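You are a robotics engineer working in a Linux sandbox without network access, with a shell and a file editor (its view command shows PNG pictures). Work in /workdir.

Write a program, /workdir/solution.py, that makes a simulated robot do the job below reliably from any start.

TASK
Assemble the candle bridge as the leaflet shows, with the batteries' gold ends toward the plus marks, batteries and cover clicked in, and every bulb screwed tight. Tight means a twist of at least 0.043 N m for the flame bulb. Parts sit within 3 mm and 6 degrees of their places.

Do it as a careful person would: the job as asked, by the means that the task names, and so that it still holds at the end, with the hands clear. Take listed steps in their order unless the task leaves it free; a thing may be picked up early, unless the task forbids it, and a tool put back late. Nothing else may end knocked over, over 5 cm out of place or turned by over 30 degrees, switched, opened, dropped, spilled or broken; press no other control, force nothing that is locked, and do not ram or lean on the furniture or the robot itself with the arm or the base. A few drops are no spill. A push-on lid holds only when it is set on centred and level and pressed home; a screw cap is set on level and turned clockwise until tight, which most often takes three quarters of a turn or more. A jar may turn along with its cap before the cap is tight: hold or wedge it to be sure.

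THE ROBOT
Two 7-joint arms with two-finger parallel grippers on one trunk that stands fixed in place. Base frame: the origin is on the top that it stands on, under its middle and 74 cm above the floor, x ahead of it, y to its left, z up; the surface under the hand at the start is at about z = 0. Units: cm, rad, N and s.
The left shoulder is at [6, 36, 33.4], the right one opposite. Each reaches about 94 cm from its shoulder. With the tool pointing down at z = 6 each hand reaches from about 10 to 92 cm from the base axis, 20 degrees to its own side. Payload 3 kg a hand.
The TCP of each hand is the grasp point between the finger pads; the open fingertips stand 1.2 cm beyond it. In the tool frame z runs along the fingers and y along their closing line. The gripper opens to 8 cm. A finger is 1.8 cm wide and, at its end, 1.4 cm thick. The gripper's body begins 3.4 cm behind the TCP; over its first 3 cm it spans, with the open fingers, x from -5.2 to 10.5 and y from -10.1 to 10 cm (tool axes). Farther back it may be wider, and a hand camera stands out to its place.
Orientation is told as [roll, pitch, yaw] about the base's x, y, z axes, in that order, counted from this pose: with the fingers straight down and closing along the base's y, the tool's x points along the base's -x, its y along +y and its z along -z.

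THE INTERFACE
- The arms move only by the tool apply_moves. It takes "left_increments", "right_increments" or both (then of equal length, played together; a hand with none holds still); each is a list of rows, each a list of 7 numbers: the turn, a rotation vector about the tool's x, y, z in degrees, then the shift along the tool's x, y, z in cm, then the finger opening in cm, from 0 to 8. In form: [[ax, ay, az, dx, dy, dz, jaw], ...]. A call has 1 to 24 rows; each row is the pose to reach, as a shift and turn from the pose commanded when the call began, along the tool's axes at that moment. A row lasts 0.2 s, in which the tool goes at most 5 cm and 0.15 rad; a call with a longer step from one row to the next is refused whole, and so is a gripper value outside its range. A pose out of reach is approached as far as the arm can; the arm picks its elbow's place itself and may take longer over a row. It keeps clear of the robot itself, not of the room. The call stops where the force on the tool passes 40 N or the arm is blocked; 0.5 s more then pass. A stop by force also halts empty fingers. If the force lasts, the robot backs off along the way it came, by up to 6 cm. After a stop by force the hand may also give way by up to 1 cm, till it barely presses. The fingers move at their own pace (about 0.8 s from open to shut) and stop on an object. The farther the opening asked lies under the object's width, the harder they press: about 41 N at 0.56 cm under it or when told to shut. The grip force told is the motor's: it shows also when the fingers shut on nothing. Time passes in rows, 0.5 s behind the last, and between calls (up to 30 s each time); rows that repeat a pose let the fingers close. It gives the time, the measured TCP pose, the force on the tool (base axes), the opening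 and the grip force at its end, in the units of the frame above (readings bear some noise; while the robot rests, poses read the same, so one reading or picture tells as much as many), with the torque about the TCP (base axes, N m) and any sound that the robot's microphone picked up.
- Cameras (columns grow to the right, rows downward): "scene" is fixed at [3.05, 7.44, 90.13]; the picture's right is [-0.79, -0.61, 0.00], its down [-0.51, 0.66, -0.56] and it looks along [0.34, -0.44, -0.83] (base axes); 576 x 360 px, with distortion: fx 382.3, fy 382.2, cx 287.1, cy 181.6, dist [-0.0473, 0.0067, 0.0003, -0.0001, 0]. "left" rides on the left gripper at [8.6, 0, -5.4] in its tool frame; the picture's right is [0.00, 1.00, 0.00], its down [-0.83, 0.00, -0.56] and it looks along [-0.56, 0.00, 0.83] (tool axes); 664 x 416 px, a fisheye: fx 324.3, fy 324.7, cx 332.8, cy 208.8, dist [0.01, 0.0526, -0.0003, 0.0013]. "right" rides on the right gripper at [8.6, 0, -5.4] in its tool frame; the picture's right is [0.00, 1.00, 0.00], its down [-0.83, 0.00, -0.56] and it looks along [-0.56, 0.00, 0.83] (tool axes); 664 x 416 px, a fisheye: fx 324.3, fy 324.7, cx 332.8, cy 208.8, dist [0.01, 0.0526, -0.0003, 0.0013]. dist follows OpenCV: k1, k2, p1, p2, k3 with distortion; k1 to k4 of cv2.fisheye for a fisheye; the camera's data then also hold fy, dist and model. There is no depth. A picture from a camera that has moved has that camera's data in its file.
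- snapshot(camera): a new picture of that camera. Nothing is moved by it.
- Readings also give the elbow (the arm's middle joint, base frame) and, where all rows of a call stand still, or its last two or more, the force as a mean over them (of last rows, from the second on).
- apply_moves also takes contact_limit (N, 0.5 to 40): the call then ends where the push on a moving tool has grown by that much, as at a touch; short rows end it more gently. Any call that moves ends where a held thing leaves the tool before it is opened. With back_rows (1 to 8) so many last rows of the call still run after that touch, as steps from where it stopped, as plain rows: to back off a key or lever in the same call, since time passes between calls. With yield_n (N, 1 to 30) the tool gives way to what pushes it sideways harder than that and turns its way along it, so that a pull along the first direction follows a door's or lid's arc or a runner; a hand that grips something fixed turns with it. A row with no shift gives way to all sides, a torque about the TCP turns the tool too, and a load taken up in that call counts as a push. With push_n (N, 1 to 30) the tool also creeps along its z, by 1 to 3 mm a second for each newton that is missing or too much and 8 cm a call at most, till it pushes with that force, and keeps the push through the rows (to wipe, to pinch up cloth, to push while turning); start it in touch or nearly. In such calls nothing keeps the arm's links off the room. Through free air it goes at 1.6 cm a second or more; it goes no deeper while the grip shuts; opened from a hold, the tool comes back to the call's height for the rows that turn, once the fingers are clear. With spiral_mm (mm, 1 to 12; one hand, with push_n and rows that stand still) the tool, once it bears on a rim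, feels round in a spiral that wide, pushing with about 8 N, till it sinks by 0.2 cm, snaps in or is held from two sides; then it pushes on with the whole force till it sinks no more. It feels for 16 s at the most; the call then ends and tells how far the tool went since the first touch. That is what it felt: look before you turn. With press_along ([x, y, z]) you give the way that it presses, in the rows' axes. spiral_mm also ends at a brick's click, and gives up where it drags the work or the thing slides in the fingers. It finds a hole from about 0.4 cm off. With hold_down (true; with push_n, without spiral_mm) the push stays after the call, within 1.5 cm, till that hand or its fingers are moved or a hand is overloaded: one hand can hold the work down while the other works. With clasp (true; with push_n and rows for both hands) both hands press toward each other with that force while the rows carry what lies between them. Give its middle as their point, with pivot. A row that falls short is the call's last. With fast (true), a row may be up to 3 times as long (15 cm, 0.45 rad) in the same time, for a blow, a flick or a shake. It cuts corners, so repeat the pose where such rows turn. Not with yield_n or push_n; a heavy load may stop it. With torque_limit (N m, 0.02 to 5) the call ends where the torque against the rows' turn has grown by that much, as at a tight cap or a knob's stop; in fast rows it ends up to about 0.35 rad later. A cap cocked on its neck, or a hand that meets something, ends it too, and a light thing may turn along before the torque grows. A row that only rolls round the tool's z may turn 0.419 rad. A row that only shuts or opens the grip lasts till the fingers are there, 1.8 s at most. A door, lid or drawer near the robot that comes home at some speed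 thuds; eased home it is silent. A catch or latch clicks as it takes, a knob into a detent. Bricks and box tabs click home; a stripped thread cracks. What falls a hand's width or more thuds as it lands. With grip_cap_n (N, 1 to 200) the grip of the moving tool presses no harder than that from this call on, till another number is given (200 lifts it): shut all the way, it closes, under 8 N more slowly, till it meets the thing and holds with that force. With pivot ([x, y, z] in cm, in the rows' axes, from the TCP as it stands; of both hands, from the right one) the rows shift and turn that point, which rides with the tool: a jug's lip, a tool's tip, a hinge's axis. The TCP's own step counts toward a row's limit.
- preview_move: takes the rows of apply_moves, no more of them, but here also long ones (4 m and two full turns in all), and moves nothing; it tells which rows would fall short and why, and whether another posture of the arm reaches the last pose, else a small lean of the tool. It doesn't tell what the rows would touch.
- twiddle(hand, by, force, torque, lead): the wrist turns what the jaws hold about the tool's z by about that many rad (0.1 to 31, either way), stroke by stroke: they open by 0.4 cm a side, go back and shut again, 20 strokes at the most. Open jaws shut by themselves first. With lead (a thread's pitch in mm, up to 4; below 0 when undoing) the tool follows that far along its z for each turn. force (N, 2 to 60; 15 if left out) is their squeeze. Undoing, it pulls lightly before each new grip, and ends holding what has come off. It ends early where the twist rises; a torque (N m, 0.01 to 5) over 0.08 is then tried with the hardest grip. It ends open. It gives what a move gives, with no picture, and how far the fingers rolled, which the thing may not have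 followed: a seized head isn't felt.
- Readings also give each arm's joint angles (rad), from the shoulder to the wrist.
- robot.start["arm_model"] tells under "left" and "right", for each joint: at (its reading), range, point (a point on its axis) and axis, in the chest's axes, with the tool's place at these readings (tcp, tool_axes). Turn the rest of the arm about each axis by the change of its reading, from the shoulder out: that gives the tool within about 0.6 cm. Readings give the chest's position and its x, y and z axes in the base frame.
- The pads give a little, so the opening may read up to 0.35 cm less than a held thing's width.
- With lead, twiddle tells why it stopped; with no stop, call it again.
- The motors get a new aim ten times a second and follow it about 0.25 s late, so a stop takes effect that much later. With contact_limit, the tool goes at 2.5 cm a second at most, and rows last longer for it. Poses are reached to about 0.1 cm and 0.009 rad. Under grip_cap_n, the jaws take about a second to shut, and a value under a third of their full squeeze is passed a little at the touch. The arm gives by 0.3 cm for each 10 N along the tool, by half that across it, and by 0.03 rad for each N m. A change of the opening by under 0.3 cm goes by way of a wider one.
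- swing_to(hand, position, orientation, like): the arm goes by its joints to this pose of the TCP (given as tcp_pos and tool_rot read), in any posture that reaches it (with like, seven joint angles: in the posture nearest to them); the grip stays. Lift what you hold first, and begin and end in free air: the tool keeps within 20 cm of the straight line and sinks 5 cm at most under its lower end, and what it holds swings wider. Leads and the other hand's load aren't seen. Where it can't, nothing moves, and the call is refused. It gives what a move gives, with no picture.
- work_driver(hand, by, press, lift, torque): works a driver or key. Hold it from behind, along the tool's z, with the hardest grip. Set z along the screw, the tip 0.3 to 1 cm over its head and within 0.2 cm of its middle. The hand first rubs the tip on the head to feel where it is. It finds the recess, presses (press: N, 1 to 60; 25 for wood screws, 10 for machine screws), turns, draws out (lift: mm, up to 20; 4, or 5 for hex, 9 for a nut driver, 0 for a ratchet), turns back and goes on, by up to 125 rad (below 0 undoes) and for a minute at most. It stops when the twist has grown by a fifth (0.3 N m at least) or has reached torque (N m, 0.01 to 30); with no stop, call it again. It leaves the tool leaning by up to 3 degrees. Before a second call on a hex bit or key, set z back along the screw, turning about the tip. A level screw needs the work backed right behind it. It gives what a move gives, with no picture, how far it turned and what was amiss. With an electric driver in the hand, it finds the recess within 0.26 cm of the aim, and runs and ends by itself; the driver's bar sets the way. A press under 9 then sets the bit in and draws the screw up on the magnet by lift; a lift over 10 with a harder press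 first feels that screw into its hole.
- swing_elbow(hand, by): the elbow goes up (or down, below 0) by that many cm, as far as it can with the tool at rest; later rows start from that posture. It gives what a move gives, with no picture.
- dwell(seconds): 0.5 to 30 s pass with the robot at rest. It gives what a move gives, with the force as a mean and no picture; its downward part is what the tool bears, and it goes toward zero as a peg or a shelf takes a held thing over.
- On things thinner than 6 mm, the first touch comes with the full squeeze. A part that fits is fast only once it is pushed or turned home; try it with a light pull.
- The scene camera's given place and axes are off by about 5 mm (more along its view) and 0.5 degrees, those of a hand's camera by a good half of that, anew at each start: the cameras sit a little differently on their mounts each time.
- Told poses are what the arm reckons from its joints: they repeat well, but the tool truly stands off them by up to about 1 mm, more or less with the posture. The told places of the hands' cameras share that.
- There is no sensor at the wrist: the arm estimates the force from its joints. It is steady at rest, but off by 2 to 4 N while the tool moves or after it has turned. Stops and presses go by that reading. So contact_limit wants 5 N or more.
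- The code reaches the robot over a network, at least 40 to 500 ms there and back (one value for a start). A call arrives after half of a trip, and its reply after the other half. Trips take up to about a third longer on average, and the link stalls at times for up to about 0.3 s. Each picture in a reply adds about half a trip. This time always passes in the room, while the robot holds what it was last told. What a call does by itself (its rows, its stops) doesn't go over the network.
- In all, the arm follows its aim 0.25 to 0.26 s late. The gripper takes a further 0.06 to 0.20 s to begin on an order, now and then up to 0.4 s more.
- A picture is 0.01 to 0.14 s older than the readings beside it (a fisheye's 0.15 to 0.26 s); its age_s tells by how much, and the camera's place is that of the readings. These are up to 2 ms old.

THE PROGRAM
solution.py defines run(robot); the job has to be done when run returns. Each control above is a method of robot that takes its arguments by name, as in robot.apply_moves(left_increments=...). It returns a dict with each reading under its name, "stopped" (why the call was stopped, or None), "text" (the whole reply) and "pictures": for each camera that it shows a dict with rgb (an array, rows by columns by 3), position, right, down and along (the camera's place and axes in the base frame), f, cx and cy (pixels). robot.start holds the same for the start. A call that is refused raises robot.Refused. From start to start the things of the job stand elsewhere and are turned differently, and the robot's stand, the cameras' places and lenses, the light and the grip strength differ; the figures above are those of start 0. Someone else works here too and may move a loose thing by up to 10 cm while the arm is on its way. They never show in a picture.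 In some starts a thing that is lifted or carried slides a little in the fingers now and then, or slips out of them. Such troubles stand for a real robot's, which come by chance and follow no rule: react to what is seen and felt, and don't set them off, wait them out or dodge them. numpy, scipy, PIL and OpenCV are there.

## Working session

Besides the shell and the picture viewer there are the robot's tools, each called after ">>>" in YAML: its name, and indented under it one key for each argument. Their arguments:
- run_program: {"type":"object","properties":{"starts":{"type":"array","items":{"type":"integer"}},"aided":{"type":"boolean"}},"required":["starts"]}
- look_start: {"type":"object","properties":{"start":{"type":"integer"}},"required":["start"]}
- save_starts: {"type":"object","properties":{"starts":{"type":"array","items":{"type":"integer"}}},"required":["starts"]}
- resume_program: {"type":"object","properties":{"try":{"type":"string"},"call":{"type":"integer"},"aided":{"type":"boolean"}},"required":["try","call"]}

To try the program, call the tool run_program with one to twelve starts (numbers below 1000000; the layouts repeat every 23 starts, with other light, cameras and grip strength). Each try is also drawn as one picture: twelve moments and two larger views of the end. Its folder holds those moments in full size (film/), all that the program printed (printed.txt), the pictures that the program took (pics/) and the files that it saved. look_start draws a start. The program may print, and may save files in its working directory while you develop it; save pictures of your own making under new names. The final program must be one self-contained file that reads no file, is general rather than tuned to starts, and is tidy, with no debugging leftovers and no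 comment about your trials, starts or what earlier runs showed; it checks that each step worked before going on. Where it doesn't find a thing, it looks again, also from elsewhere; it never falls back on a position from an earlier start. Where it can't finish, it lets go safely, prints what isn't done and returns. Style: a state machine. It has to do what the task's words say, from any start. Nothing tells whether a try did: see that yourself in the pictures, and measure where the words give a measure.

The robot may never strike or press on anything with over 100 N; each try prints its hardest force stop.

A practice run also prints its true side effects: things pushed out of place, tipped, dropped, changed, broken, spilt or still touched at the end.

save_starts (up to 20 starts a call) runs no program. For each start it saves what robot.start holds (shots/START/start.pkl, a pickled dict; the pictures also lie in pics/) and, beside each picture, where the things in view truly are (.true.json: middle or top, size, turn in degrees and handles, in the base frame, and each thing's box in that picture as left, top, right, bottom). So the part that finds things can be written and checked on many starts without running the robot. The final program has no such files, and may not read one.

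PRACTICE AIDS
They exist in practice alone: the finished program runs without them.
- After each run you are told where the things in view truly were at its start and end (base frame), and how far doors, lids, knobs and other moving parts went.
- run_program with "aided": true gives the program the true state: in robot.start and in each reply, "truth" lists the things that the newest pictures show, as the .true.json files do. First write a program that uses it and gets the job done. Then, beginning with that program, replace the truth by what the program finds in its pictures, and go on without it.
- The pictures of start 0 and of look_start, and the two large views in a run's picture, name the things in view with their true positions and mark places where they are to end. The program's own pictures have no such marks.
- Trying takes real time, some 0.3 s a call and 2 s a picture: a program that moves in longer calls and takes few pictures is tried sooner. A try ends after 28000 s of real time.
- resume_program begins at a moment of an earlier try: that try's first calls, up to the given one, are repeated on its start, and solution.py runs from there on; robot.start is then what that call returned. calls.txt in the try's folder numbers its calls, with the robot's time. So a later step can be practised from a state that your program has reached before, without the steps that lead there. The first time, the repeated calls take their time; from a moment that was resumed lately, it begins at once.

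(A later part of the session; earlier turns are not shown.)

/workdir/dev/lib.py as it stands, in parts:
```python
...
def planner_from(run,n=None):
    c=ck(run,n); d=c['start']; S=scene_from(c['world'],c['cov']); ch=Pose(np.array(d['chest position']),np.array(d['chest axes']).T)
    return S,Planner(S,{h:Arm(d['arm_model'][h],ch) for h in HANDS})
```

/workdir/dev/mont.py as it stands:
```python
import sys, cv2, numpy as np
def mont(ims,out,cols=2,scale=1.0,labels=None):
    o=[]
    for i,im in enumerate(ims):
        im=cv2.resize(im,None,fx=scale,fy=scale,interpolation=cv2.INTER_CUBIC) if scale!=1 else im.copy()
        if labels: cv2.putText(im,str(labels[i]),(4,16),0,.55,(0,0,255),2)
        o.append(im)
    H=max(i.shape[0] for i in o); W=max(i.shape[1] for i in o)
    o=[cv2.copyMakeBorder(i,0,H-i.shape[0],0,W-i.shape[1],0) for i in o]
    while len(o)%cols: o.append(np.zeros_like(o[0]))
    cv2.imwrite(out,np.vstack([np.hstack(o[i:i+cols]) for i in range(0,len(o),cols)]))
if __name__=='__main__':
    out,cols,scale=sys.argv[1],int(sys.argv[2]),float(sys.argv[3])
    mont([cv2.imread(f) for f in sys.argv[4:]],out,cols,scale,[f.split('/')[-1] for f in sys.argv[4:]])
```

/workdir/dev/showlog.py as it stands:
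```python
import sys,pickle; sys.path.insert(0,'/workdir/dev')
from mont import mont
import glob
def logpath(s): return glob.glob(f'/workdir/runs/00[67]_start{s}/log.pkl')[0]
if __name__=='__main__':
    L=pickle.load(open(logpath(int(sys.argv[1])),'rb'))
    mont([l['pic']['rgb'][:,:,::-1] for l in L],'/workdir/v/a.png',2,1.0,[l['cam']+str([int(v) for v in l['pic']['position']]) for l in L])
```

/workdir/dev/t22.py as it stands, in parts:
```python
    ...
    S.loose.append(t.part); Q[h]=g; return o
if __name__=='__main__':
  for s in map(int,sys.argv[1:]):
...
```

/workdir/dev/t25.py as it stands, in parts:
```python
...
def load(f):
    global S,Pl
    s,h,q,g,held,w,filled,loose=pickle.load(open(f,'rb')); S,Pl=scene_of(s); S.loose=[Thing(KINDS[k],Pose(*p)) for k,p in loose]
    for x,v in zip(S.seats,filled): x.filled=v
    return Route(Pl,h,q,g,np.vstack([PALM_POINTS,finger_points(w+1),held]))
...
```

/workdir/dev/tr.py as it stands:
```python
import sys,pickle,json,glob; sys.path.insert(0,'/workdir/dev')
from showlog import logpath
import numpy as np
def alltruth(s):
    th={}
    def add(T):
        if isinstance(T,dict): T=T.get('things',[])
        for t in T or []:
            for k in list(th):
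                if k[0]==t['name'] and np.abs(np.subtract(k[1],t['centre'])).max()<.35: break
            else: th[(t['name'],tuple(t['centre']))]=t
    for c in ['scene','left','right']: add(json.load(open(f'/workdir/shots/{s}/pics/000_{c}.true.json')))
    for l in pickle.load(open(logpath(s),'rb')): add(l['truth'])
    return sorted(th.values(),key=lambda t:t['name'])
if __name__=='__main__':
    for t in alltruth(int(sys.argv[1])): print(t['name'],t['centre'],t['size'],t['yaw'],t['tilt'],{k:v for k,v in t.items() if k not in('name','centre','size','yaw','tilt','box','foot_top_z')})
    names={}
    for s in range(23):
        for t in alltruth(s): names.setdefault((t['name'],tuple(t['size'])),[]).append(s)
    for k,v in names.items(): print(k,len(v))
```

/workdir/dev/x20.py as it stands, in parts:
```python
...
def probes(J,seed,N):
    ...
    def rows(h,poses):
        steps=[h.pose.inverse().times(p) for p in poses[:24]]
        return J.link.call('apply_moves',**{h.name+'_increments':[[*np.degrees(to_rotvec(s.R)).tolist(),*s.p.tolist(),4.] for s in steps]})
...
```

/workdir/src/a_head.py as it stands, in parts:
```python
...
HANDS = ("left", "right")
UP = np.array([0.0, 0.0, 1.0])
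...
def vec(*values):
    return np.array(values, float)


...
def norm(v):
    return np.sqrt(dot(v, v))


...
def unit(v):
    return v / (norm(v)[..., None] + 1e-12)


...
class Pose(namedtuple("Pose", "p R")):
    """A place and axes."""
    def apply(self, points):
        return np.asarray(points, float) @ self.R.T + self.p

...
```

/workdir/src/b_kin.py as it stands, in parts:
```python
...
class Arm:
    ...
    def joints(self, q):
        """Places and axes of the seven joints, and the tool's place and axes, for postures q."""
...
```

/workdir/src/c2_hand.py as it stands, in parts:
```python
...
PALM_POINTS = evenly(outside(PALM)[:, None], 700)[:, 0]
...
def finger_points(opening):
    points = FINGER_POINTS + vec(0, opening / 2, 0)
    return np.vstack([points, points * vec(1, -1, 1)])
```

```bash
cd /workdir; for s in 0 5; do awk '/^CHOOSE/{f=1} f' runs/028_start$s/dbg.txt | sed 's/ g=[0-9.]*//; s/, /,/g' | grep -v snap | cut -c1-170 | head -42; echo; done; python3 - <<'E'
import pickle,collections,re
C=collections.Counter()
for s in (17,9,10,8):
    for p in pickle.load(open(f'/workdir/runs/028_start{s}/probes.pkl','rb')):
        C[p['tag'],re.sub(r'[\d.]+','',p['text'].split('(')[-1])[:70],re.sub(r'[\d.]+','',p['stopped'] or '')[:75]]+=1
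for k,v in sorted(C.items()): print(v,k)
E
```

```text
CHOOSE  cpu=13/255
   right cost=2.2 battery at [38.9,-62.1,1.3] grip=1 seat
 #29 swing r t=52 p=[36.78,-52.45,41.22] r=[0.02,0.28,-0.38] F=[1.3,1.0,2.9] o=7.99 [-0.5,-0.5,-0.0,2.3,-0.0,1.6,-0.1] 
 #30 swing r t=55 p=[20.99,-74.98,42.02] r=[0.0,0.0,-1.0] F=[0.5,-0.8,1.2] o=7.99 [-1.0,-0.4,-0.2,2.3,-0.1,1.3,-0.1] 
 #31 swing l t=58 p=[59.48,51.05,51.65] r=[0.41,-0.1,-0.2] F=[0.6,0.5,-1.2] o=7.99 [-0.5,-0.2,0.3,1.9,-0.3,1.2,-0.3] 
 #32 swing l t=60 p=[59.89,-2.73,63.03] r=[0.66,-0.23,-1.4] F=[-1.1,1.2,-1.3] o=7.99 [-0.2,0.1,1.0,1.5,-0.5,1.1,-0.5] 
 #33 swing l t=62 p=[55.93,-24.03,47.23] r=[0.25,-0.43,-1.84] F=[-0.6,2.1,-0.2] o=7.99 [0.4,0.6,0.7,1.2,-0.2,1.0,-0.8] 
 #34 swing l t=63 p=[33.98,-43.06,20.5] r=[0.0,-0.52,-2.26] F=[-2.3,2.1,0.5] o=7.99 [0.9,1.1,0.5,0.9,0.1,1.0,-1.2] 
 #35 apply l t=65 p=[34.02,-43.06,20.37] r=[-0.0,-0.52,-2.26] F=[-3.6,2.9,-0.1] o=3.0  
 #36 apply l t=66 p=[33.97,-43.0,17.4] r=[-0.0,-0.53,-2.26] F=[-1.8,2.9,-1.8] o=3.0  
   bridge agree=0.70 p=[32.72,-46.0,0.02] err=[0.02,0.1,0.02] tilt=0 yaw=-24.6/-25.0
 #39 apply* l t=69 p=[33.98,-43.08,14.37] r=[-0.0,-0.52,-2.26] F=[-0.9,0.4,0.3] o=3.0  
 #40 apply l t=71 p=[34.0,-43.08,14.41] r=[-0.0,-0.52,-2.26] F=[-0.6,0.6,0.2] o=1.45  
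 #41 apply l t=72 p=[35.78,-43.77,14.41] r=[0.0,-0.52,-2.26] F=[-4.6,-1.0,1.5] o=1.45  ['left hand out of reach,approached as far as the arm can: row 5 (row 5: the arm is
EXPECT [36.46,-47.4,0.02] -24.581854924470438
 #42 apply l t=75 p=[35.78,-43.77,14.41] r=[0.0,-0.52,-2.26] F=[0.6,-1.3,-0.2] o=3.04  
 #43 apply l t=76 p=[36.06,-43.75,18.41] r=[0.0,-0.53,-2.26] F=[0.0,-0.6,1.0] o=3.04  
   bridge agree=0.28 p=[35.95,-47.36,0.01] err=[1.55,-0.56,0.01] tilt=0 yaw=-24.5/-25.0
   bridge agree=0.71 p=[34.5,-46.74,0.03] err=[0.1,0.06,0.03] tilt=0 yaw=-24.7/-25.0
 #46 apply l t=79 p=[35.75,-43.75,14.4] r=[0.01,-0.52,-2.26] F=[-1.3,-0.2,1.2] o=3.04  
 #47 apply l t=80 p=[35.76,-43.73,14.4] r=[0.01,-0.52,-2.26] F=[0.5,-4.8,0.9] o=1.45  
 #48 apply l t=81 p=[35.81,-43.81,14.39] r=[0.0,-0.52,-1.97] F=[-2.1,0.4,0.0] o=1.49  
EXPECT [35.51,-47.03,0.03] -7.559561196693066
 #49 apply l t=83 p=[35.79,-43.87,14.45] r=[0.0,-0.52,-1.96] F=[-0.2,-0.9,0.3] o=3.0  
 #50 apply l t=84 p=[35.81,-43.86,18.42] r=[0.0,-0.52,-1.96] F=[1.4,-1.1,-0.3] o=3.0  
   bridge agree=0.21 p=[35.46,-47.04,0.02] err=[0.96,-0.24,0.02] tilt=0 yaw=-7.4/-24.0
   bridge agree=0.19 p=[40.89,-49.65,-0.05] err=[6.39,-2.85,-0.05] tilt=0 yaw=22.2/-24.0
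   bridge agree=0.20 p=[42.51,-51.64,-0.05] err=[8.01,-4.84,-0.05] tilt=0 yaw=33.9/-24.0
   bridge agree=0.18 p=[38.49,-52.37,0.02] err=[3.99,-5.57,0.02] tilt=0 yaw=99.1/-24.0
Traceback (most recent call last):
  File "solution.py",line 2041,in run
    try: drag(J,s%23==5) if s%23 in (0,5) else probes(J,s,96)
         ~~~~^^^^^^^^^^^
  File "solution.py",line 2037,in drag
    h.set_jaw(3); b=h.pose; h.move(b.raised(4)); J.locate_bridge([h.look()]); h.move(b)
                                                 ~~~~~~~~~~~~~~~^^^^^^^^^^^^
  File "solution.py",line 1616,in locate_bridge
    raise Trouble("the bridge is not to be seen at its place")
<run_path>.Trouble: the bridge is not to be seen at its place


CHOOSE  cpu=12/256
   right cost=3.9 battery at [60.1,-75.0,1.3] grip=0 seat
 #29 swing r t=56 p=[42.8,-46.36,41.43] r=[0.0,0.29,-0.17] F=[-0.2,2.0,0.8] o=8.0 [-0.3,-0.4,0.1,2.2,-0.0,1.6,-0.1] 
 #30 swing r t=58 p=[21.07,-74.97,41.96] r=[0.0,-0.0,-1.0] F=[0.7,0.1,2.9] o=8.0 [-1.0,-0.5,-0.1,2.3,-0.1,1.3,-0.1] 
 #31 swing l t=61 p=[55.52,56.27,43.04] r=[0.02,-0.02,0.61] F=[-1.7,-1.2,2.0] o=8.0 [-0.5,-0.1,0.1,1.9,-0.0,1.3,0.2] 
 #32 swing l t=64 p=[65.52,10.9,40.81] r=[-0.12,0.03,0.21] F=[0.1,-1.2,2.6] o=8.0 [0.1,0.3,0.3,1.6,0.0,1.3,0.6] 
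 #33 swing l t=67 p=[31.98,-39.27,20.45] r=[0.0,0.52,0.52] F=[-1.2,-2.1,3.7] o=8.0 [1.0,1.0,0.3,1.0,0.3,1.2,1.5] 
 #34 apply l t=70 p=[31.9,-39.32,20.42] r=[0.0,0.52,0.52] F=[-0.5,-1.8,5.5] o=3.04  
 #35 apply l t=71 p=[31.79,-39.36,17.49] r=[0.0,0.52,0.52] F=[-2.3,-2.6,4.2] o=3.04  
   bridge agree=0.81 p=[28.55,-39.18,-0.05] err=[-0.05,0.02,-0.05] tilt=0 yaw=-90.5/-91.0
 #38 apply* l t=74 p=[31.85,-39.33,14.42] r=[0.0,0.52,0.52] F=[0.5,0.1,-0.2] o=3.04  
 #39 apply l t=76 p=[31.9,-39.29,14.44] r=[0.0,0.53,0.52] F=[1.2,0.9,0.6] o=1.47  
 #40 apply l t=78 p=[35.7,-39.83,14.44] r=[0.0,0.53,0.51] F=[-3.2,3.6,0.1] o=1.47  
EXPECT [32.51,-39.74,-0.05] -90.48903414521723
 #41 apply l t=80 p=[35.7,-39.84,14.43] r=[0.0,0.53,0.51] F=[1.4,0.2,0.5] o=2.94  
 #42 apply l t=82 p=[35.86,-39.79,18.4] r=[-0.0,0.53,0.51] F=[0.5,0.2,-0.3] o=2.94  
   bridge agree=0.83 p=[32.3,-39.74,-0.06] err=[-0.0,-0.04,-0.06] tilt=0 yaw=-90.4/-90.0
 #45 apply l t=84 p=[35.7,-39.88,14.48] r=[-0.0,0.53,0.51] F=[0.1,0.2,0.4] o=2.94  
 #46 apply l t=86 p=[35.68,-39.86,14.44] r=[-0.0,0.53,0.51] F=[-0.2,0.4,-0.2] o=1.47  
 #47 apply l t=88 p=[35.64,-39.9,14.39] r=[-0.0,0.52,0.81] F=[0.2,-3.7,0.0] o=1.47  
EXPECT [32.45,-40.78,-0.06] -73.18578001436299
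 #48 apply l t=89 p=[35.73,-39.82,14.5] r=[0.0,0.52,0.81] F=[-1.0,0.1,0.0] o=2.98  
 #49 apply l t=90 p=[35.75,-39.85,18.41] r=[0.0,0.52,0.81] F=[-1.1,0.3,-0.5] o=2.98  
   bridge agree=0.22 p=[32.46,-40.69,-0.07] err=[0.16,-0.99,-0.07] tilt=0 yaw=-73.5/-90.0
   bridge agree=0.77 p=[32.32,-39.69,-0.1] err=[0.02,0.01,-0.1] tilt=0 yaw=-90.0/-90.0
 #52 apply l t=93 p=[35.71,-39.85,14.52] r=[0.0,0.52,0.81] F=[-0.3,0.1,-0.2] o=2.98  
 #53 apply l t=95 p=[35.7,-39.83,14.56] r=[0.0,0.52,0.81] F=[-0.9,0.4,-0.1] o=1.5  
 #54 apply l t=97 p=[36.22,-35.99,14.58] r=[0.0,0.52,0.81] F=[-1.9,-4.6,-0.8] o=1.5  
EXPECT [32.88,-35.73,-0.1] -89.97007211180221
 #55 apply l t=98 p=[36.29,-35.9,14.58] r=[-0.0,0.52,0.81] F=[0.4,-0.2,-0.4] o=2.98  
 #56 apply l t=99 p=[36.26,-35.89,18.6] r=[-0.0,0.52,0.81] F=[1.7,0.2,0.5] o=2.98  
   bridge agree=0.76 p=[32.83,-35.88,-0.07] err=[-0.07,-0.08,-0.07] tilt=0 yaw=-89.4/-89.0
 #59 apply l t=102 p=[36.35,-35.93,14.55] r=[-0.0,0.52,0.81] F=[-0.1,0.1,0.0] o=2.98  
 #60 apply l t=104 p=[36.33,-35.91,14.53] r=[0.0,0.52,0.81] F=[-1.9,1.7,-0.4] o=1.5  
 #61 apply l t=107 p=[36.29,-27.98,14.54] r=[-0.0,0.52,1.21] F=[-1.3,-6.6,1.0] o=1.47  
EXPECT [33.12,-29.24,-0.07] -66.48586051721193
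 #62 apply l t=108 p=[36.31,-27.82,14.54] r=[-0.0,0.52,1.22] F=[-2.9,-0.3,0.6] o=2.94  
 #63 apply l t=110 p=[36.33,-27.88,18.52] r=[-0.0,0.52,1.22] F=[-2.6,-1.2,0.1] o=2.94  
   bridge agree=0.23 p=[33.1,-29.32,-0.04] err=[0.2,-0.82,-0.04] tilt=0 yaw=-66.4/-79.0
   bridge agree=0.81 p=[32.87,-28.52,-0.11] err=[-0.03,-0.02,-0.11] tilt=0 yaw=-79.4/-79.0
 #66 apply l t=112 p=[36.31,-27.82,14.55] r=[-0.0,0.52,1.22] F=[-2.3,-1.2,3.6] o=2.94  
 #67 apply l t=114 p=[36.23,-27.78,20.49] r=[-0.0,0.52,1.22] F=[-2.9,-0.6,0.8] o=2.94  

310 ('back', '', '')
36 (np.str_('other'), '', '')
1 (np.str_('other'), '', 'stopped in row  (left hand): the arm was blocked (arm near the other arm); ')
74 (np.str_('other'), 'row : the arm would meet the other arm; short by  cm and  rad)', '')
35 (np.str_('other'), "row : the arm would meet the robot's body; short by  cm and  rad)", '')
82 (np.str_('own'), '', '')
1 (np.str_('own'), '', "stopped in row  (right hand): the arm was blocked (arm near the robot's bod")
34 (np.str_('own'), "row : the arm would meet the robot's body; short by  cm and  rad)", '')
23 (np.str_('pole'), '', '')
1 (np.str_('pole'), '', "stopped in row  (left hand): the arm was blocked (arm near the robot's body")
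22 (np.str_('pole'), "row : the arm would meet the robot's body; short by  cm and  rad)", '')
1 (np.str_('pole'), "row : the arm would meet the robot's body; short by  cm and  rad)", "stopped in row  (left hand): the arm was blocked (arm near the robot's body")
310 ('start', '', '')
```

```bash
cd /workdir/dev; export OMP_NUM_THREADS=1 OPENBLAS_NUM_THREADS=1; cat > t41.py <<'E'
from lib import *
def data():
    D=[]
    for s in (17,9,10,8):
        S,Pl=planner_from(f'028_start{s}')
        for p in pickle.load(open(f'/workdir/runs/028_start{s}/probes.pkl','rb')):
            t=p['text']+(p['stopped'] or ''); lab='other' if 'other arm' in t else 'body' if "robot's body" in t else 'ok'
            D.append(dict(p,lab=lab,A=Pl.arms,blocked=bool(p['stopped'])))
    return D
def seg(a,b,n): return list(np.linspace(a,b,n))
def moving(A,q,sg):
    P,X,p,R=A.joints(q); z=R[:,2]; W=P[4]; E=P[3]; f=unit(X[4]*np.sign(X[4]@(W-E))); l=X[5]
    T=Pose(p,R)
    return {'palm':(T.apply(PALM_POINTS),0),'fing':(T.apply(finger_points(4)),0),'l7':(seg(p-13*z,p-18*z,3),4.4),'l6':(seg(p-21*z,p-25*z,3),4.4),'W':([W],4.5),
      'W+':(seg(W+4*l,W+8*l,2),4.5),'W-':(seg(W-4*l,W-8*l,2),4.5),'fore':(seg(W-21*f,W-33*f,4),5.5),'s+':(seg(W+8*l-6*f,W+8*l-20*f,4),2.5),'s-':(seg(W-8*l-6*f,W-8*l-20*f,4),2.5),'E':(seg(E-6*X[3],E+6*X[3],3),5.5)}
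def fixed(A,q):
    P,X,p,R=A.joints(q); S=P[0]; l=X[1]
    return {'base':(seg(S-33.4*UP,S-24*UP,5),7),'col':(seg(S-19*UP,S-4*UP,6),5.5),'sh+':(seg(S,S+7*l,3),5.5),'sh-':(seg(S,S-7*l,3),5.5),'upper':(seg(S+.2*(P[2]-S),P[2],8),5.5),'E':(seg(P[3]-6*X[3],P[3]+6*X[3],3),5.5)}
def gaps(d):
    h=d['hand']; o=HANDS[1-HANDS.index(h)]; M=moving(d['A'][h],d['q'][h],1); G={}
    F={'o.'+k:v for k,v in fixed(d['A'][o],d['q'][o]).items()}|{'s.'+k:v for k,v in fixed(d['A'][h],d['q'][h]).items() if k not in('E','upper')}|{'pole':(seg(vec(0,0,0),vec(0,0,90),46),2)}
    for a,(pa,ra) in M.items():
        for b,(pb,rb) in F.items(): G[a,b]=norm(np.array(pa)[:,None]-np.array(pb)).min()-ra-rb
    return G
if __name__=='__main__':
    D=data()
    for d in D: d['G']=gaps(d)
    keys=list(D[0]['G'])
    for h in HANDS:
        print(h); ok=[d for d in D if d['hand']==h]
        lo={k:np.sort([d['G'][k] for d in ok])[:4] for k in keys}
        for k in keys:
            if lo[k][0]<3.5: print(k,lo[k].round(1),end='; ')
        print()
E
python3 t41.py
```

```text
left
('palm', 'o.base') [3.  3.1 3.4 3.5]; ('palm', 'o.col') [-0.3 -0.   0.6  1.9]; ('palm', 'o.sh+') [0.5 0.5 0.7 1. ]; ('palm', 'o.sh-') [1.1 1.9 3.3 3.4]; ('palm', 's.base') [3.3 3.3 3.5 3.5]; ('palm', 's.col') [1.5 2.8 3.1 3.6]; ('palm', 's.sh+') [1.4 1.6 1.7 1.9]; ('palm', 's.sh-') [-0.5  1.   1.1  2. ]; ('palm', 'pole') [-1.6 -1.6 -1.4 -1.4]; ('fing', 'o.col') [3.4 4.5 4.8 4.9]; ('fing', 's.col') [3.5 3.5 4.1 4.2]; ('fing', 'pole') [-0.4  0.3  1.   1.1]; ('l7', 'o.sh+') [2.3 2.5 2.5 2.6]; ('l7', 's.sh-') [2.  4.  5.  5.4]; ('l7', 'pole') [-3.7 -2.2 -1.7 -1.7]; ('l6', 'o.sh+') [2.1 2.8 2.9 2.9]; ('l6', 's.sh-') [1.8 2.2 2.5 3.1]; ('l6', 'pole') [-4.8 -3.8 -2.7 -1.4]; ('W', 'pole') [-2.6  1.3  1.6  2.4]; ('W+', 's.base') [ 2.8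  5.5  5.7 11.9]; ('W+', 's.col') [-0.9  3.9  4.3  8.1]; ('W+', 's.sh-') [2.3 5.2 5.8 5.9]; ('W+', 'pole') [-1.   3.5  3.6  4. ]; ('W-', 'o.sh+') [2.1 2.7 2.9 3. ]; ('W-', 's.sh+') [2.4 3.5 5.5 5.7]; ('W-', 's.sh-') [3.5 3.5 3.8 4.2]; ('W-', 'pole') [-4.7 -2.3 -2.2 -1.3]; ('fore', 'pole') [-1.8 -1.6 -1.4 -1.2]; ('s+', 's.col') [3.1 6.9 7.3 9. ]; ('s+', 's.sh-') [1.5 5.2 5.6 5.7]; ('s-', 's.sh+') [2.2 3.1 5.5 6.2]; ('s-', 's.sh-') [3.4 3.4 3.7 4.2]; ('s-', 'pole') [-3.4 -3.3 -2.7 -1.9]; ('E', 'pole') [-0.8  1.7  2.5  2.6]; 
right
('palm', 'o.base') [3.2 3.2 3.3 3.3]; ('palm', 'o.col') [0.  0.9 0.9 1.1]; ('palm', 'o.sh+') [3.3 3.6 4.2 4.8]; ('palm', 'o.sh-') [0.4 0.5 1.  1.1]; ('palm', 's.base') [2.2 2.5 2.8 3. ]; ('palm', 's.col') [2.7 3.5 3.6 3.9]; ('palm', 's.sh+') [1.5 2.8 2.9 2.9]; ('palm', 's.sh-') [1.3 2.1 2.9 3.5]; ('palm', 'pole') [-1.7 -1.6 -1.4 -1.3]; ('fing', 'pole') [0.9 1.5 1.5 1.8]; ('l7', 'o.sh-') [2.2 2.5 2.6 2.8]; ('l7', 's.sh+') [2.9 4.1 4.2 4.2]; ('l7', 's.sh-') [3.3 5.2 6.2 6.5]; ('l7', 'pole') [-3.8  0.1  0.2  0.9]; ('l6', 'o.sh+') [2.  5.9 6.4 6.5]; ('l6', 'o.sh-') [1.9 2.1 2.1 2.3]; ('l6', 's.sh+') [2.1 2.1 2.4 2.5]; ('l6', 's.sh-') [2.7 2.8 4.2 4.4]; ('l6', 'pole') [-3.4 -0.2  0.9  1. ]; ('W', 'pole') [1.6 2.2 2.2 4.3]; ('W+', 'o.sh-') [2.5 3.9 4.  4.1]; ('W+', 'o.upper') [2.7 3.4 4.6 6.9]; ('W+', 's.sh+') [3.2 3.3 3.4 3.9]; ('W+', 's.sh-') [3.1 4.6 5.3 6.3]; ('W+', 'pole') [-2.8 -2.5 -2.  -1.6]; ('W-', 's.sh+') [1.2 4.  4.4 5.1]; ('W-', 's.sh-') [2.9 4.3 5.9 7. ]; ('W-', 'pole') [2.5 2.5 4.2 5. ]; ('fore', 'pole') [-2.6  0.6  1.2  1.3]; ('s+', 's.sh+') [3.1 3.3 3.3 3.9]; ('s+', 's.sh-') [2.9 4.3 4.9 5.9]; ('s+', 'pole') [-3.4 -3.2 -1.3 -0.8]; ('s-', 's.sh+') [0.3 3.9 4.4 5.3]; ('s-', 's.sh-') [2.5 4.  5.5 6.6]; ('s-', 'pole') [-1.6  1.8  8.4  9. ];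 ('E', 'pole') [0.7 3.2 3.4 3.6]; 
```

```bash
cd /workdir/dev; export OMP_NUM_THREADS=1 OPENBLAS_NUM_THREADS=1; grep -h -B2 "passed its limit" ../runs/028_start{8,9}/dbg.txt | grep -v TROUBLE | cut -c1-220; cat > t42.py <<'E'
from t41 import *
D=data(); rows=[]
for d in D:
    M=moving(d['A'][d['hand']],d['q'][d['hand']],1); G=gaps(d)
    sg='-' if d['hand']=='right' else '+'
    g={a:v for (a,b),v in G.items() if b=='pole' and a[-1]!=sg}; a=min(g,key=g.get)
    rest=min(v for (a_,b),v in G.items() if b!='pole' and a_[-1]!=sg)
    if g[a]<1 or (d['lab']=='body' and d['tag']=='pole'):
        P=np.array(M[a][0]); c=P[norm(P[:,:2]).argmin()]; pp=np.array(M['palm'][0]); pp=pp[norm(pp[:,:2]).argmin()]
        rows.append((round(g[a],1),d['lab'],d['hand'][0],a,c.round(1).tolist(),'palm',pp.round(1).tolist(),round(rest,1),'B'*d['blocked']))
for r in sorted(rows): print(*r)
E
python3 t42.py
```

```text
PROBE 88 other
 #433 swing r t=982 p=[29.19, 13.16, 18.66] r=[0.42, 0.0, 2.05] F=[1.2, -0.8, -1.4] o=8.01 g=0.1 [0.6, 0.4, 0.5, 1.9, 0.1, 1.2, -1.0] ['stopped (left hand): the force on the tool passed its limit at 60 N (the readings ar
--
 swing_to REFUSED : it found no way there; nothing moved [29.4, 15.4, 14.0] [0.69, 0.5, 0.45, 1.93, -0.09, 1.05, -0.43]
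 #438 apply r t=988 p=[29.54, 15.75, 14.5] r=[0.29, 0.17, 1.72] F=[1.5, -0.7, -2.9] o=8.01 g=0.1  ['the left wrist leant on something, up to 66 N', 'hardest press of base, trunk or arm so far: 57 N']
--
 swing_to REFUSED : it found no way there; nothing moved [22.5, 19.0, 30.0] [1.59, 0.26, -0.5, 1.85, 0.6, 1.37, -2.26]
 swing_to REFUSED : it found no way there; nothing moved [25.4, 13.6, 22.9] [1.13, 0.3, -0.1, 1.94, 0.5, 1.37, -2.28]
 #130 swing r t=293 p=[26.25, 9.07, 19.29] r=[0.22, -0.7, 2.99] F=[5.9, 3.6, 2.7] o=8.0 g=0.0 [0.7, 0.3, 0.2, 2.0, 0.4, 1.4, -2.3] ['stopped (left hand): the force on the tool passed its limit at 40 N (the readings are f
-4.8 body l l6 [1.4, -0.5, 37.3] palm [0.6, 0.4, 16.7] 10.8 
-4.7 body l W- [1.4, -0.8, 38.9] palm [0.3, 0.2, 22.4] 15.3 
-3.8 body r l7 [0.7, -2.4, 37.1] palm [1.1, -0.4, 28.9] 9.7 
-3.8 ok l l6 [1.7, 1.9, 42.5] palm [0.1, 0.1, 25.1] 14.8 
-3.4 body r s+ [1.0, -0.3, 45.6] palm [0.9, 0.6, 10.8] 16.7 
-3.4 ok l s- [0.2, -1.1, 53.7] palm [6.3, -17.7, 28.5] 1.7 
-3.3 ok l s- [1.1, -0.0, 44.4] palm [9.4, -14.8, 21.9] 0.6 
-3.2 ok r s+ [1.2, -0.5, 48.1] palm [1.9, -0.4, 26.0] 12.9 
-2.7 ok l l6 [3.1, -2.0, 38.4] palm [1.2, 0.1, 22.8] 14.6 
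-2.7 other l s- [-0.6, -1.4, 57.0] palm [8.5, -7.1, 28.5] 3.0 
-2.6 body l W [2.8, 2.5, 29.0] palm [1.9, -0.9, 16.3] 13.7 B
-2.6 ok r fore [4.5, -1.9, 55.6] palm [12.1, 12.9, 22.2] 3.7 
-2.5 body r W+ [3.3, -2.1, 26.9] palm [2.5, -1.8, 12.4] 12.9 
-2.3 ok l W- [-0.7, 4.2, 40.2] palm [-0.1, -1.0, 25.5] 11.8 
-2.2 ok l W- [0.1, 4.2, 37.5] palm [1.9, -0.0, 26.3] 8.7 
-2.0 body r W+ [1.9, 4.0, 26.8] palm [3.1, 2.7, 14.2] 11.4 
-1.8 ok l fore [-2.5, 5.2, 44.6] palm [23.8, 12.0, 12.4] 11.0 
-1.8 ok l s- [2.4, 1.1, 55.4] palm [9.4, -1.3, 29.2] 8.8 
-1.8 other l s- [2.1, -1.7, 52.0] palm [6.8, -14.3, 24.2] 1.3 
-1.7 body l l7 [4.2, 2.1, 34.0] palm [0.2, 0.0, 24.7] 13.8 
-1.7 body r palm [0.2, -0.2, 20.2] palm [0.2, -0.2, 20.2] 12.3 
-1.7 other l s- [2.0, -1.9, 50.3] palm [12.7, -11.7, 20.8] 2.5 
-1.6 body r W+ [-1.2, -4.7, 37.2] palm [2.0, -2.8, 23.4] 4.3 
-1.6 body r palm [0.3, 0.0, 32.5] palm [0.3, 0.0, 32.5] 13.5 
-1.6 ok l fore [5.8, 1.2, 54.2] palm [8.9, -12.2, 28.3] 2.1 
-1.6 ok l palm [0.3, 0.2, 24.1] palm [0.3, 0.2, 24.1] 16.1 
-1.6 ok l s- [2.6, 1.3, 55.4] palm [9.4, -1.2, 29.2] 8.9 
-1.4 ok l fore [-2.6, 5.5, 44.6] palm [24.0, 12.1, 12.5] 10.5 
-1.4 ok r palm [0.5, 0.0, 18.3] palm [0.5, 0.0, 18.3] 6.5 
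-1.3 body l W- [1.3, 5.0, 28.2] palm [3.3, -3.9, 16.7] 14.2 B
-1.3 body r palm [0.7, 0.1, 25.2] palm [0.7, 0.1, 25.2] 16.3 
-1.3 other r s+ [3.0, -1.2, 46.0] palm [10.6, 18.2, 19.4] 0.0 
-1.2 body r W+ [4.4, 3.0, 28.9] palm [1.5, 0.3, 10.2] 11.5 
-1.2 other l fore [5.6, 2.8, 56.5] palm [17.9, -12.3, 25.2] 2.7 
-1.1 body l s- [3.4, 0.1, 44.2] palm [6.4, -11.0, 16.6] 3.7 
-0.9 other l s- [2.6, -2.5, 47.9] palm [7.6, -12.6, 19.8] 2.1 
-0.8 ok l E [-2.6, 6.1, 45.2] palm [17.2, 28.1, 22.2] 2.6 
-0.7 ok l s- [3.6, 1.0, 51.6] palm [10.7, -6.8, 22.7] 2.6 
-0.7 ok r s+ [3.7, -0.4, 58.3] palm [8.4, 7.0, 26.7] 6.2 
-0.6 body l palm [1.3, 0.2, 20.0] palm [1.3, 0.2, 20.0] 13.4 
-0.6 ok r s+ [3.8, -0.7, 58.4] palm [8.3, 6.9, 26.8] 6.1 
-0.5 ok r palm [-0.1, -1.5, 10.2] palm [-0.1, -1.5, 10.2] 12.7 
-0.4 body r palm [1.1, -1.1, 13.8] palm [1.1, -1.1, 13.8] 8.7 
-0.4 ok l s- [4.0, 0.3, 49.6] palm [9.6, -8.8, 15.3] 6.3 
-0.4 ok l s- [4.0, 0.4, 49.6] palm [9.5, -8.8, 15.3] 6.3 
-0.4 ok r s+ [4.0, -0.6, 54.1] palm [17.8, 5.4, 28.9] 11.8 
-0.3 ok r s+ [4.2, -0.6, 54.2] palm [17.9, 5.2, 23.1] 12.1 
-0.3 other l s- [4.1, -0.1, 57.3] palm [13.5, -8.4, 28.0] 3.6 
-0.2 body r l6 [-3.7, -4.9, 43.1] palm [0.8, -2.4, 28.3] 6.2 
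-0.2 body r palm [0.9, 1.3, 13.2] palm [0.9, 1.3, 13.2] 11.7 
-0.1 ok l W- [5.4, -3.3, 31.3] palm [1.0, -3.0, 12.7] 11.8 
-0.1 ok l l7 [5.5, -3.2, 25.6] palm [0.3, -2.1, 12.7] 15.8 
-0.0 ok l W- [5.5, 3.3, 42.9] palm [2.2, -0.5, 25.8] 15.3 
0.0 ok l palm [1.2, -1.5, 27.1] palm [1.2, -1.5, 27.1] 15.8 
-0.0 ok r palm [-0.7, 1.7, 16.5] palm [-0.7, 1.7, 16.5] 12.1 
0.0 ok r palm [2.0, 0.2, 13.9] palm [2.0, 0.2, 13.9] 10.4 
-0.0 ok r s+ [1.9, 4.0, 47.2] palm [9.1, 12.4, 15.6] 6.4 
0.1 ok l s- [4.6, 0.6, 38.4] palm [9.4, -10.9, 12.8] 3.8 
0.1 ok r palm [1.8, -0.9, 21.5] palm [1.8, -0.9, 21.5] 19.3 
0.2 ok l palm [2.1, -0.1, 12.5] palm [2.1, -0.1, 12.5] 14.5 
0.2 ok r s+ [1.6, 4.4, 48.7] palm [10.1, 12.9, 19.6] 5.7 
0.4 body l palm [2.4, -0.2, 13.7] palm [2.4, -0.2, 13.7] 10.1 
0.4 body r palm [0.8, -2.1, 17.3] palm [0.8, -2.1, 17.3] 11.1 
0.5 ok l s- [4.9, 1.1, 52.0] palm [16.6, -7.3, 22.0] 6.1 
0.5 other l s- [5.0, 0.6, 53.7] palm [12.4, -13.7, 29.4] 0.5 
0.5 other r s+ [4.9, 0.8, 53.7] palm [15.3, 16.1, 25.0] 1.7 
0.6 ok l s- [5.0, 1.2, 51.9] palm [16.5, -7.2, 21.9] 6.1 
0.6 ok l s- [5.1, -0.5, 47.9] palm [10.9, -5.3, 26.6] 6.8 
0.6 ok r palm [2.5, -0.3, 12.0] palm [2.5, -0.3, 12.0] 9.1 
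0.7 body r E [2.8, -7.7, 50.5] palm [17.8, 22.0, 13.0] 3.3 
0.7 ok l s- [4.6, 2.6, 57.9] palm [14.5, -3.7, 24.6] 4.4 
0.7 ok l s- [5.1, -0.4, 47.8] palm [11.1, -5.2, 26.5] 7.0 
0.7 ok r W+ [5.6, 4.5, 25.4] palm [7.4, 14.4, 14.9] 4.3 
0.8 body l palm [2.4, 1.3, 13.7] palm [2.4, 1.3, 13.7] 13.3 
0.8 ok r s+ [5.0, 1.3, 46.9] palm [12.0, 11.6, 19.3] 4.8 
0.9 body l palm [2.4, -1.5, 8.8] palm [2.4, -1.5, 8.8] 11.8 
0.9 ok r s+ [4.8, -2.4, 59.2] palm [5.3, -0.5, 34.6] 13.0 
1.0 ok l palm [2.4, 1.7, 28.6] palm [2.4, 1.7, 28.6] 9.8 
1.2 body r fore [3.2, -8.1, 51.7] palm [1.3, -3.1, 10.1] 10.7 
1.5 body r fing [2.9, -1.8, 6.4] palm [1.1, -3.6, 10.9] 5.5 
```

```bash
cd /workdir/dev; export OMP_NUM_THREADS=1 OPENBLAS_NUM_THREADS=1; cat > t43.py <<'E'
from t41 import *
D=data()
cam=PALM_POINTS[:,0]>3.3
def mov(d):
    h=d['hand']; A=d['A'][h]; q=d['q'][h]; M=moving(A,q,1); sg,o=('+','-') if h=='right' else ('-','+')
    P=M.pop('palm')[0]; M['slab']=(P[~cam],0); M['cam']=(P[cam],0)
    M['Wb']=M.pop('W'+sg); M['st']=M.pop('s'+sg); M.pop('W'+o); M.pop('s'+o); return M
def fix(d,who):
    F=fixed(d['A'][who],d['q'][who])
    if who=='left': F['sh+'],F['sh-']=F['sh-'],F['sh+']
    return F
def G(d,pole=(-6,0)):
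    h=d['hand']; o=HANDS[1-HANDS.index(h)]; M=d['M']
    F={'o.'+k:v for k,v in fix(d,o).items()}|{'s.'+k:v for k,v in fix(d,h).items() if k not in('E','upper')}|{'pole':(seg(vec(*pole,0),vec(*pole,90),46),2)}
    return {(a,b):norm(np.array(pa)[:,None]-np.array(pb)).min()-ra-rb for a,(pa,ra) in M.items() for b,(pb,rb) in F.items()}
for d in D: d['M']=mov(d)
if __name__=='__main__':
    B=[d for d in D if d['lab']=='body' and d['tag']=='pole']
    for x in (-3,-4,-5,-6,-7,-8,-10):
        f=lambda d:min((norm(np.array(p)[:,:2]-(x,0)).min()-r) for k,(p,r) in d['M'].items() if k!='cam')
        print(x,np.sort([f(d) for d in B]).round(1),np.sort([f(d) for d in D if d['lab']=='ok'])[:4].round(1))
    rows=[]
    for d in D:
        g={k:v for k,v in G(d).items() if k[0]!='cam'}; k=min(g,key=g.get); rows.append((k,d['lab']!='ok',round(g[k],1)))
    for k in sorted({r[0] for r in rows},key=lambda k:k[::-1]):
        b=sorted(r[2] for r in rows if r[0]==k and r[1]); o=sorted(r[2] for r in rows if r[0]==k and not r[1])[:4]
        if b or o[0]<3.5: print(k,'B',*b,' | ok',*o)
E
python3 t43.py
```

```text
-3 [-0.9 -0.1 -0.   0.5  0.5  0.9  1.5  1.8  1.8  2.1  2.1  2.1  2.4  2.5  3.3  3.4  3.5  3.8  3.8  4.4  4.4  5.   5.3  5.6] [-0.3 -0.   0.3  0.4]
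-4 [-0.5  0.5  0.9  1.   1.   1.9  2.3  2.5  2.6  2.8  2.8  3.   3.1  3.4  3.9  4.4  4.4  4.4  4.6  4.8  4.9  5.5  6.3  6.4] [-0.1  0.1  0.8  0.8]
-5 [-0.1  0.6  1.5  1.9  2.   2.3  2.9  3.4  3.5  3.6  3.7  4.   4.   4.4  4.6  5.1  5.1  5.3  5.4  5.4  5.5  6.   7.2  7.3] [0.3 0.5 1.1 1.5]
-6 [0.5 0.9 2.2 2.4 2.9 3.  3.9 4.3 4.4 4.5 4.7 4.9 5.  5.2 5.4 5.5 6.  6.2 6.3 6.3 6.3 6.5 8.1 8.3] [0.8 0.9 1.5 2.3]
-7 [1.3 1.4 2.6 3.  3.1 3.9 4.9 5.2 5.2 5.5 5.6 5.9 6.  6.  6.1 6.3 6.8 6.9 7.2 7.2 7.3 7.3 9.  9.3] [1.4 1.5 2.1 3.1]
-8 [ 2.1  2.1  3.   3.3  3.8  4.9  5.9  6.1  6.2  6.5  6.6  6.7  6.9  6.9  7.   7.2  7.7  7.7  7.8  8.2  8.2  8.3  9.9 10.3] [2.1 2.2 2.7 3.6]
-10 [ 3.5  3.8  4.1  4.2  5.5  6.9  7.9  7.9  8.   8.3  8.5  8.6  8.7  8.9  8.9  9.1  9.2  9.3  9.6 10.1 10.2 10.2 11.8 12.3] [3.6 3.7 4.1 4.7]
('fing', 'o.base') B 3.6 4.0 4.0 4.4 4.6  | ok 3.8 4.7 5.5 5.5
('slab', 'o.base') B 3.1 3.2 3.2 3.3 3.3 3.3 3.4 3.5 3.5 3.5 3.5 3.6 3.6 3.7 3.7 3.8 4.0 4.1 4.1 4.2 4.2  | ok 3.3 3.3 4.3 5.0
('slab', 'o.col') B -0.0 0.9 2.1 3.2 3.6 3.8 3.9 4.2 4.2  | ok 0.6 1.9 3.4 4.4
('Wb', 'o.sh+') B 2.1 2.5 2.7 3.0 7.1  | ok 2.9 4.8 5.7 6.1
('l6', 'o.sh+') B 1.9 2.1 2.1 2.1 2.3 2.8 2.9 2.9 3.0 3.0 3.7 4.0 4.3  | ok 5.4 5.6 5.8 6.0
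('l7', 'o.sh+') B 2.2 2.5 2.5 2.5 2.6 2.6 2.7 2.7 2.8 2.9 2.9 3.0 3.0 3.4 3.4 3.6 3.8 5.2 5.9 7.8  | ok 3.6 4.0 4.2 4.4
('slab', 'o.sh+') B 1.0 1.1 1.2 1.3 1.3 1.5 1.5 1.7 1.7 1.7 1.9 2.0 2.0 2.0 2.1 2.1 2.1 2.1 2.1 2.1 2.2 2.2 2.4 2.4 2.5 2.6 3.0 3.4 3.6 3.9 3.9 5.9 6.5  | ok 0.7 1.7 2.0 2.1
('l6', 'o.sh-') B 2.0  | ok 7.0 7.2
('slab', 'o.sh-') B 4.8  | ok
('Wb', 'o.upper') B 2.7  | ok
('E', 'pole') B  | ok -0.4 4.6 4.7 7.2
('W', 'pole') B 2.7  | ok
('Wb', 'pole') B 0.3 0.4 1.0 1.0 2.4 2.4 3.0 4.3 4.5  | ok 0.3 0.9 1.0 1.6
('fore', 'pole') B 0.1 4.2  | ok -1.2 -1.0 7.1 7.5
('l6', 'pole') B -1.4 -1.0  | ok 1.1 8.4 8.4 10.3
('slab', 'pole') B 1.9 3.0 3.2 3.4 3.6 4.0 4.3 4.3 6.1 6.3  | ok 4.3 4.5 5.3 5.9
('st', 'pole') B 1.2 2.6  | ok 1.8 2.4 4.0 4.2
('slab', 's.base') B 2.5 3.0 3.0 3.3 3.3 3.3 3.4 3.4 3.4 3.5 3.5 3.6 3.6 3.7 3.7 3.8 3.9 3.9 4.3  | ok 2.2 2.8 4.2 5.5
('slab', 's.col') B 1.5 2.7  | ok 4.1 9.3
('l6', 's.sh+') B 1.8 2.1 2.1 2.5 2.5 3.6 4.7  | ok 2.4 2.5 3.1 4.5
('slab', 's.sh+') B 4.3  | ok 2.4 2.9 3.8 5.4
('st', 's.sh+') B 3.3 3.4 4.6  | ok 3.1 3.3 3.4 3.7
('l6', 's.sh-') B 2.7  | ok 2.8 4.2 5.0 11.8
('slab', 's.sh-') B  | ok 2.7 2.9 3.3 3.4
('st', 's.sh-') B 3.1  | ok 2.2 2.9 4.3 4.9
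```

```bash
cd /workdir/dev; export OMP_NUM_THREADS=1 OPENBLAS_NUM_THREADS=1; cat > t44.py <<'E'
from t43 import *
from scipy.spatial import cKDTree
C={}
for d in D:
    for k,(p,r) in d['M'].items():
        if k!='cam': C.setdefault(r,[]).append(np.array(p))
T={r:cKDTree(np.vstack(p)) for r,p in C.items()}
for z in (6,12,18,25,32,40,48,56):
    print('z',z)
    for y in (-6,-3,0,3,6):
        P=np.array([[x,y,z] for x in range(-14,4,2)],float); print('  y%+d'%y,np.min([t.query(P)[0]-r for r,t in T.items()],0).round(0).astype(int))
E
python3 t44.py | paste - - - - - - | sed 's/  */ /g'; python3 - <<'E'
import pickle
for s in (0,8,9,10,17):
    d=pickle.load(open(f'/workdir/shots/{s}/start.pkl','rb')); print(s,d['pictures']['scene']['position'],d['chest position'])
E
```

```text
z 6	 y-6 [12 10 8 6 5 4 2 2 1]	 y-3 [12 10 8 7 6 4 3 2 1]	 y+0 [13 11 10 8 7 6 5 3 2]	 y+3 [14 12 10 9 7 6 5 4 2]	 y+6 [13 11 9 7 6 4 3 2 1]
z 12	 y-6 [11 9 7 5 3 1 1 1 0]	 y-3 [11 9 7 5 3 2 2 0 0]	 y+0 [12 10 8 7 6 4 3 2 0]	 y+3 [13 11 9 7 5 3 1 1 0]	 y+6 [12 10 8 7 6 4 2 0 0]
z 18	 y-6 [ 9 8 7 5 4 3 2 0 -2]	 y-3 [11 9 8 6 4 2 0 1 0]	 y+0 [11 10 9 7 5 4 2 1 0]	 y+3 [9 8 7 6 6 4 3 1 1]	 y+6 [9 8 7 6 4 2 1 0 0]
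z 25	 y-6 [ 7 6 4 2 1 0 0 0 -2]	 y-3 [ 9 7 5 4 2 1 1 -1 -2]	 y+0 [ 8 7 6 5 4 2 1 0 -1]	 y+3 [ 6 5 3 2 2 1 0 -2 -2]	 y+6 [ 6 4 3 1 1 0 -1 -1 -2]
z 32	 y-6 [ 5 4 2 1 0 -2 -3 -2 -2]	 y-3 [ 7 6 4 3 1 0 0 -1 -2]	 y+0 [ 7 6 4 4 3 2 1 -1 -2]	 y+3 [ 5 4 2 1 0 1 1 -1 -3]	 y+6 [ 4 2 1 -1 -2 -2 -2 -1 -2]
z 40	 y-6 [ 6 4 2 0 -1 -3 -3 -1 -1]	 y-3 [ 6 5 3 1 -1 -2 -3 -4 -4]	 y+0 [ 6 5 4 3 1 0 -1 -3 -3]	 y+3 [ 5 3 2 1 0 -1 -3 -3 -3]	 y+6 [ 4 2 1 -1 -2 -2 -4 -4 -3]
z 48	 y-6 [ 7 5 4 2 1 1 0 -1 -3]	 y-3 [ 7 5 4 2 1 1 0 0 -2]	 y+0 [ 6 5 4 3 2 1 0 -1 -2]	 y+3 [ 4 3 2 1 0 -1 -1 -2 -2]	 y+6 [ 2 1 1 -1 -1 -2 -3 -2 -1]
z 56	 y-6 [ 8 7 6 5 3 1 -1 -2 -3]	 y-3 [10 9 7 5 3 1 0 -1 -3]	 y+0 [ 9 8 7 5 3 1 0 -1 -2]	 y+3 [ 6 6 5 4 4 3 1 -1 -2]	 y+6 [ 4 4 3 2 1 1 0 -1 -2]
0 [ 3.05  7.44 90.13] [-0.02, 0.0, 33.4]
8 [  1.08 -92.24  75.75] [0.01, 0.01, 33.39]
9 [ 11.74 -85.17  67.61] [0.01, -0.01, 33.41]
10 [ -6.03 -79.03  80.32] [-0.01, -0.01, 33.4]
17 [12.84 58.58 70.46] [-0.01, 0.0, 33.39]
```

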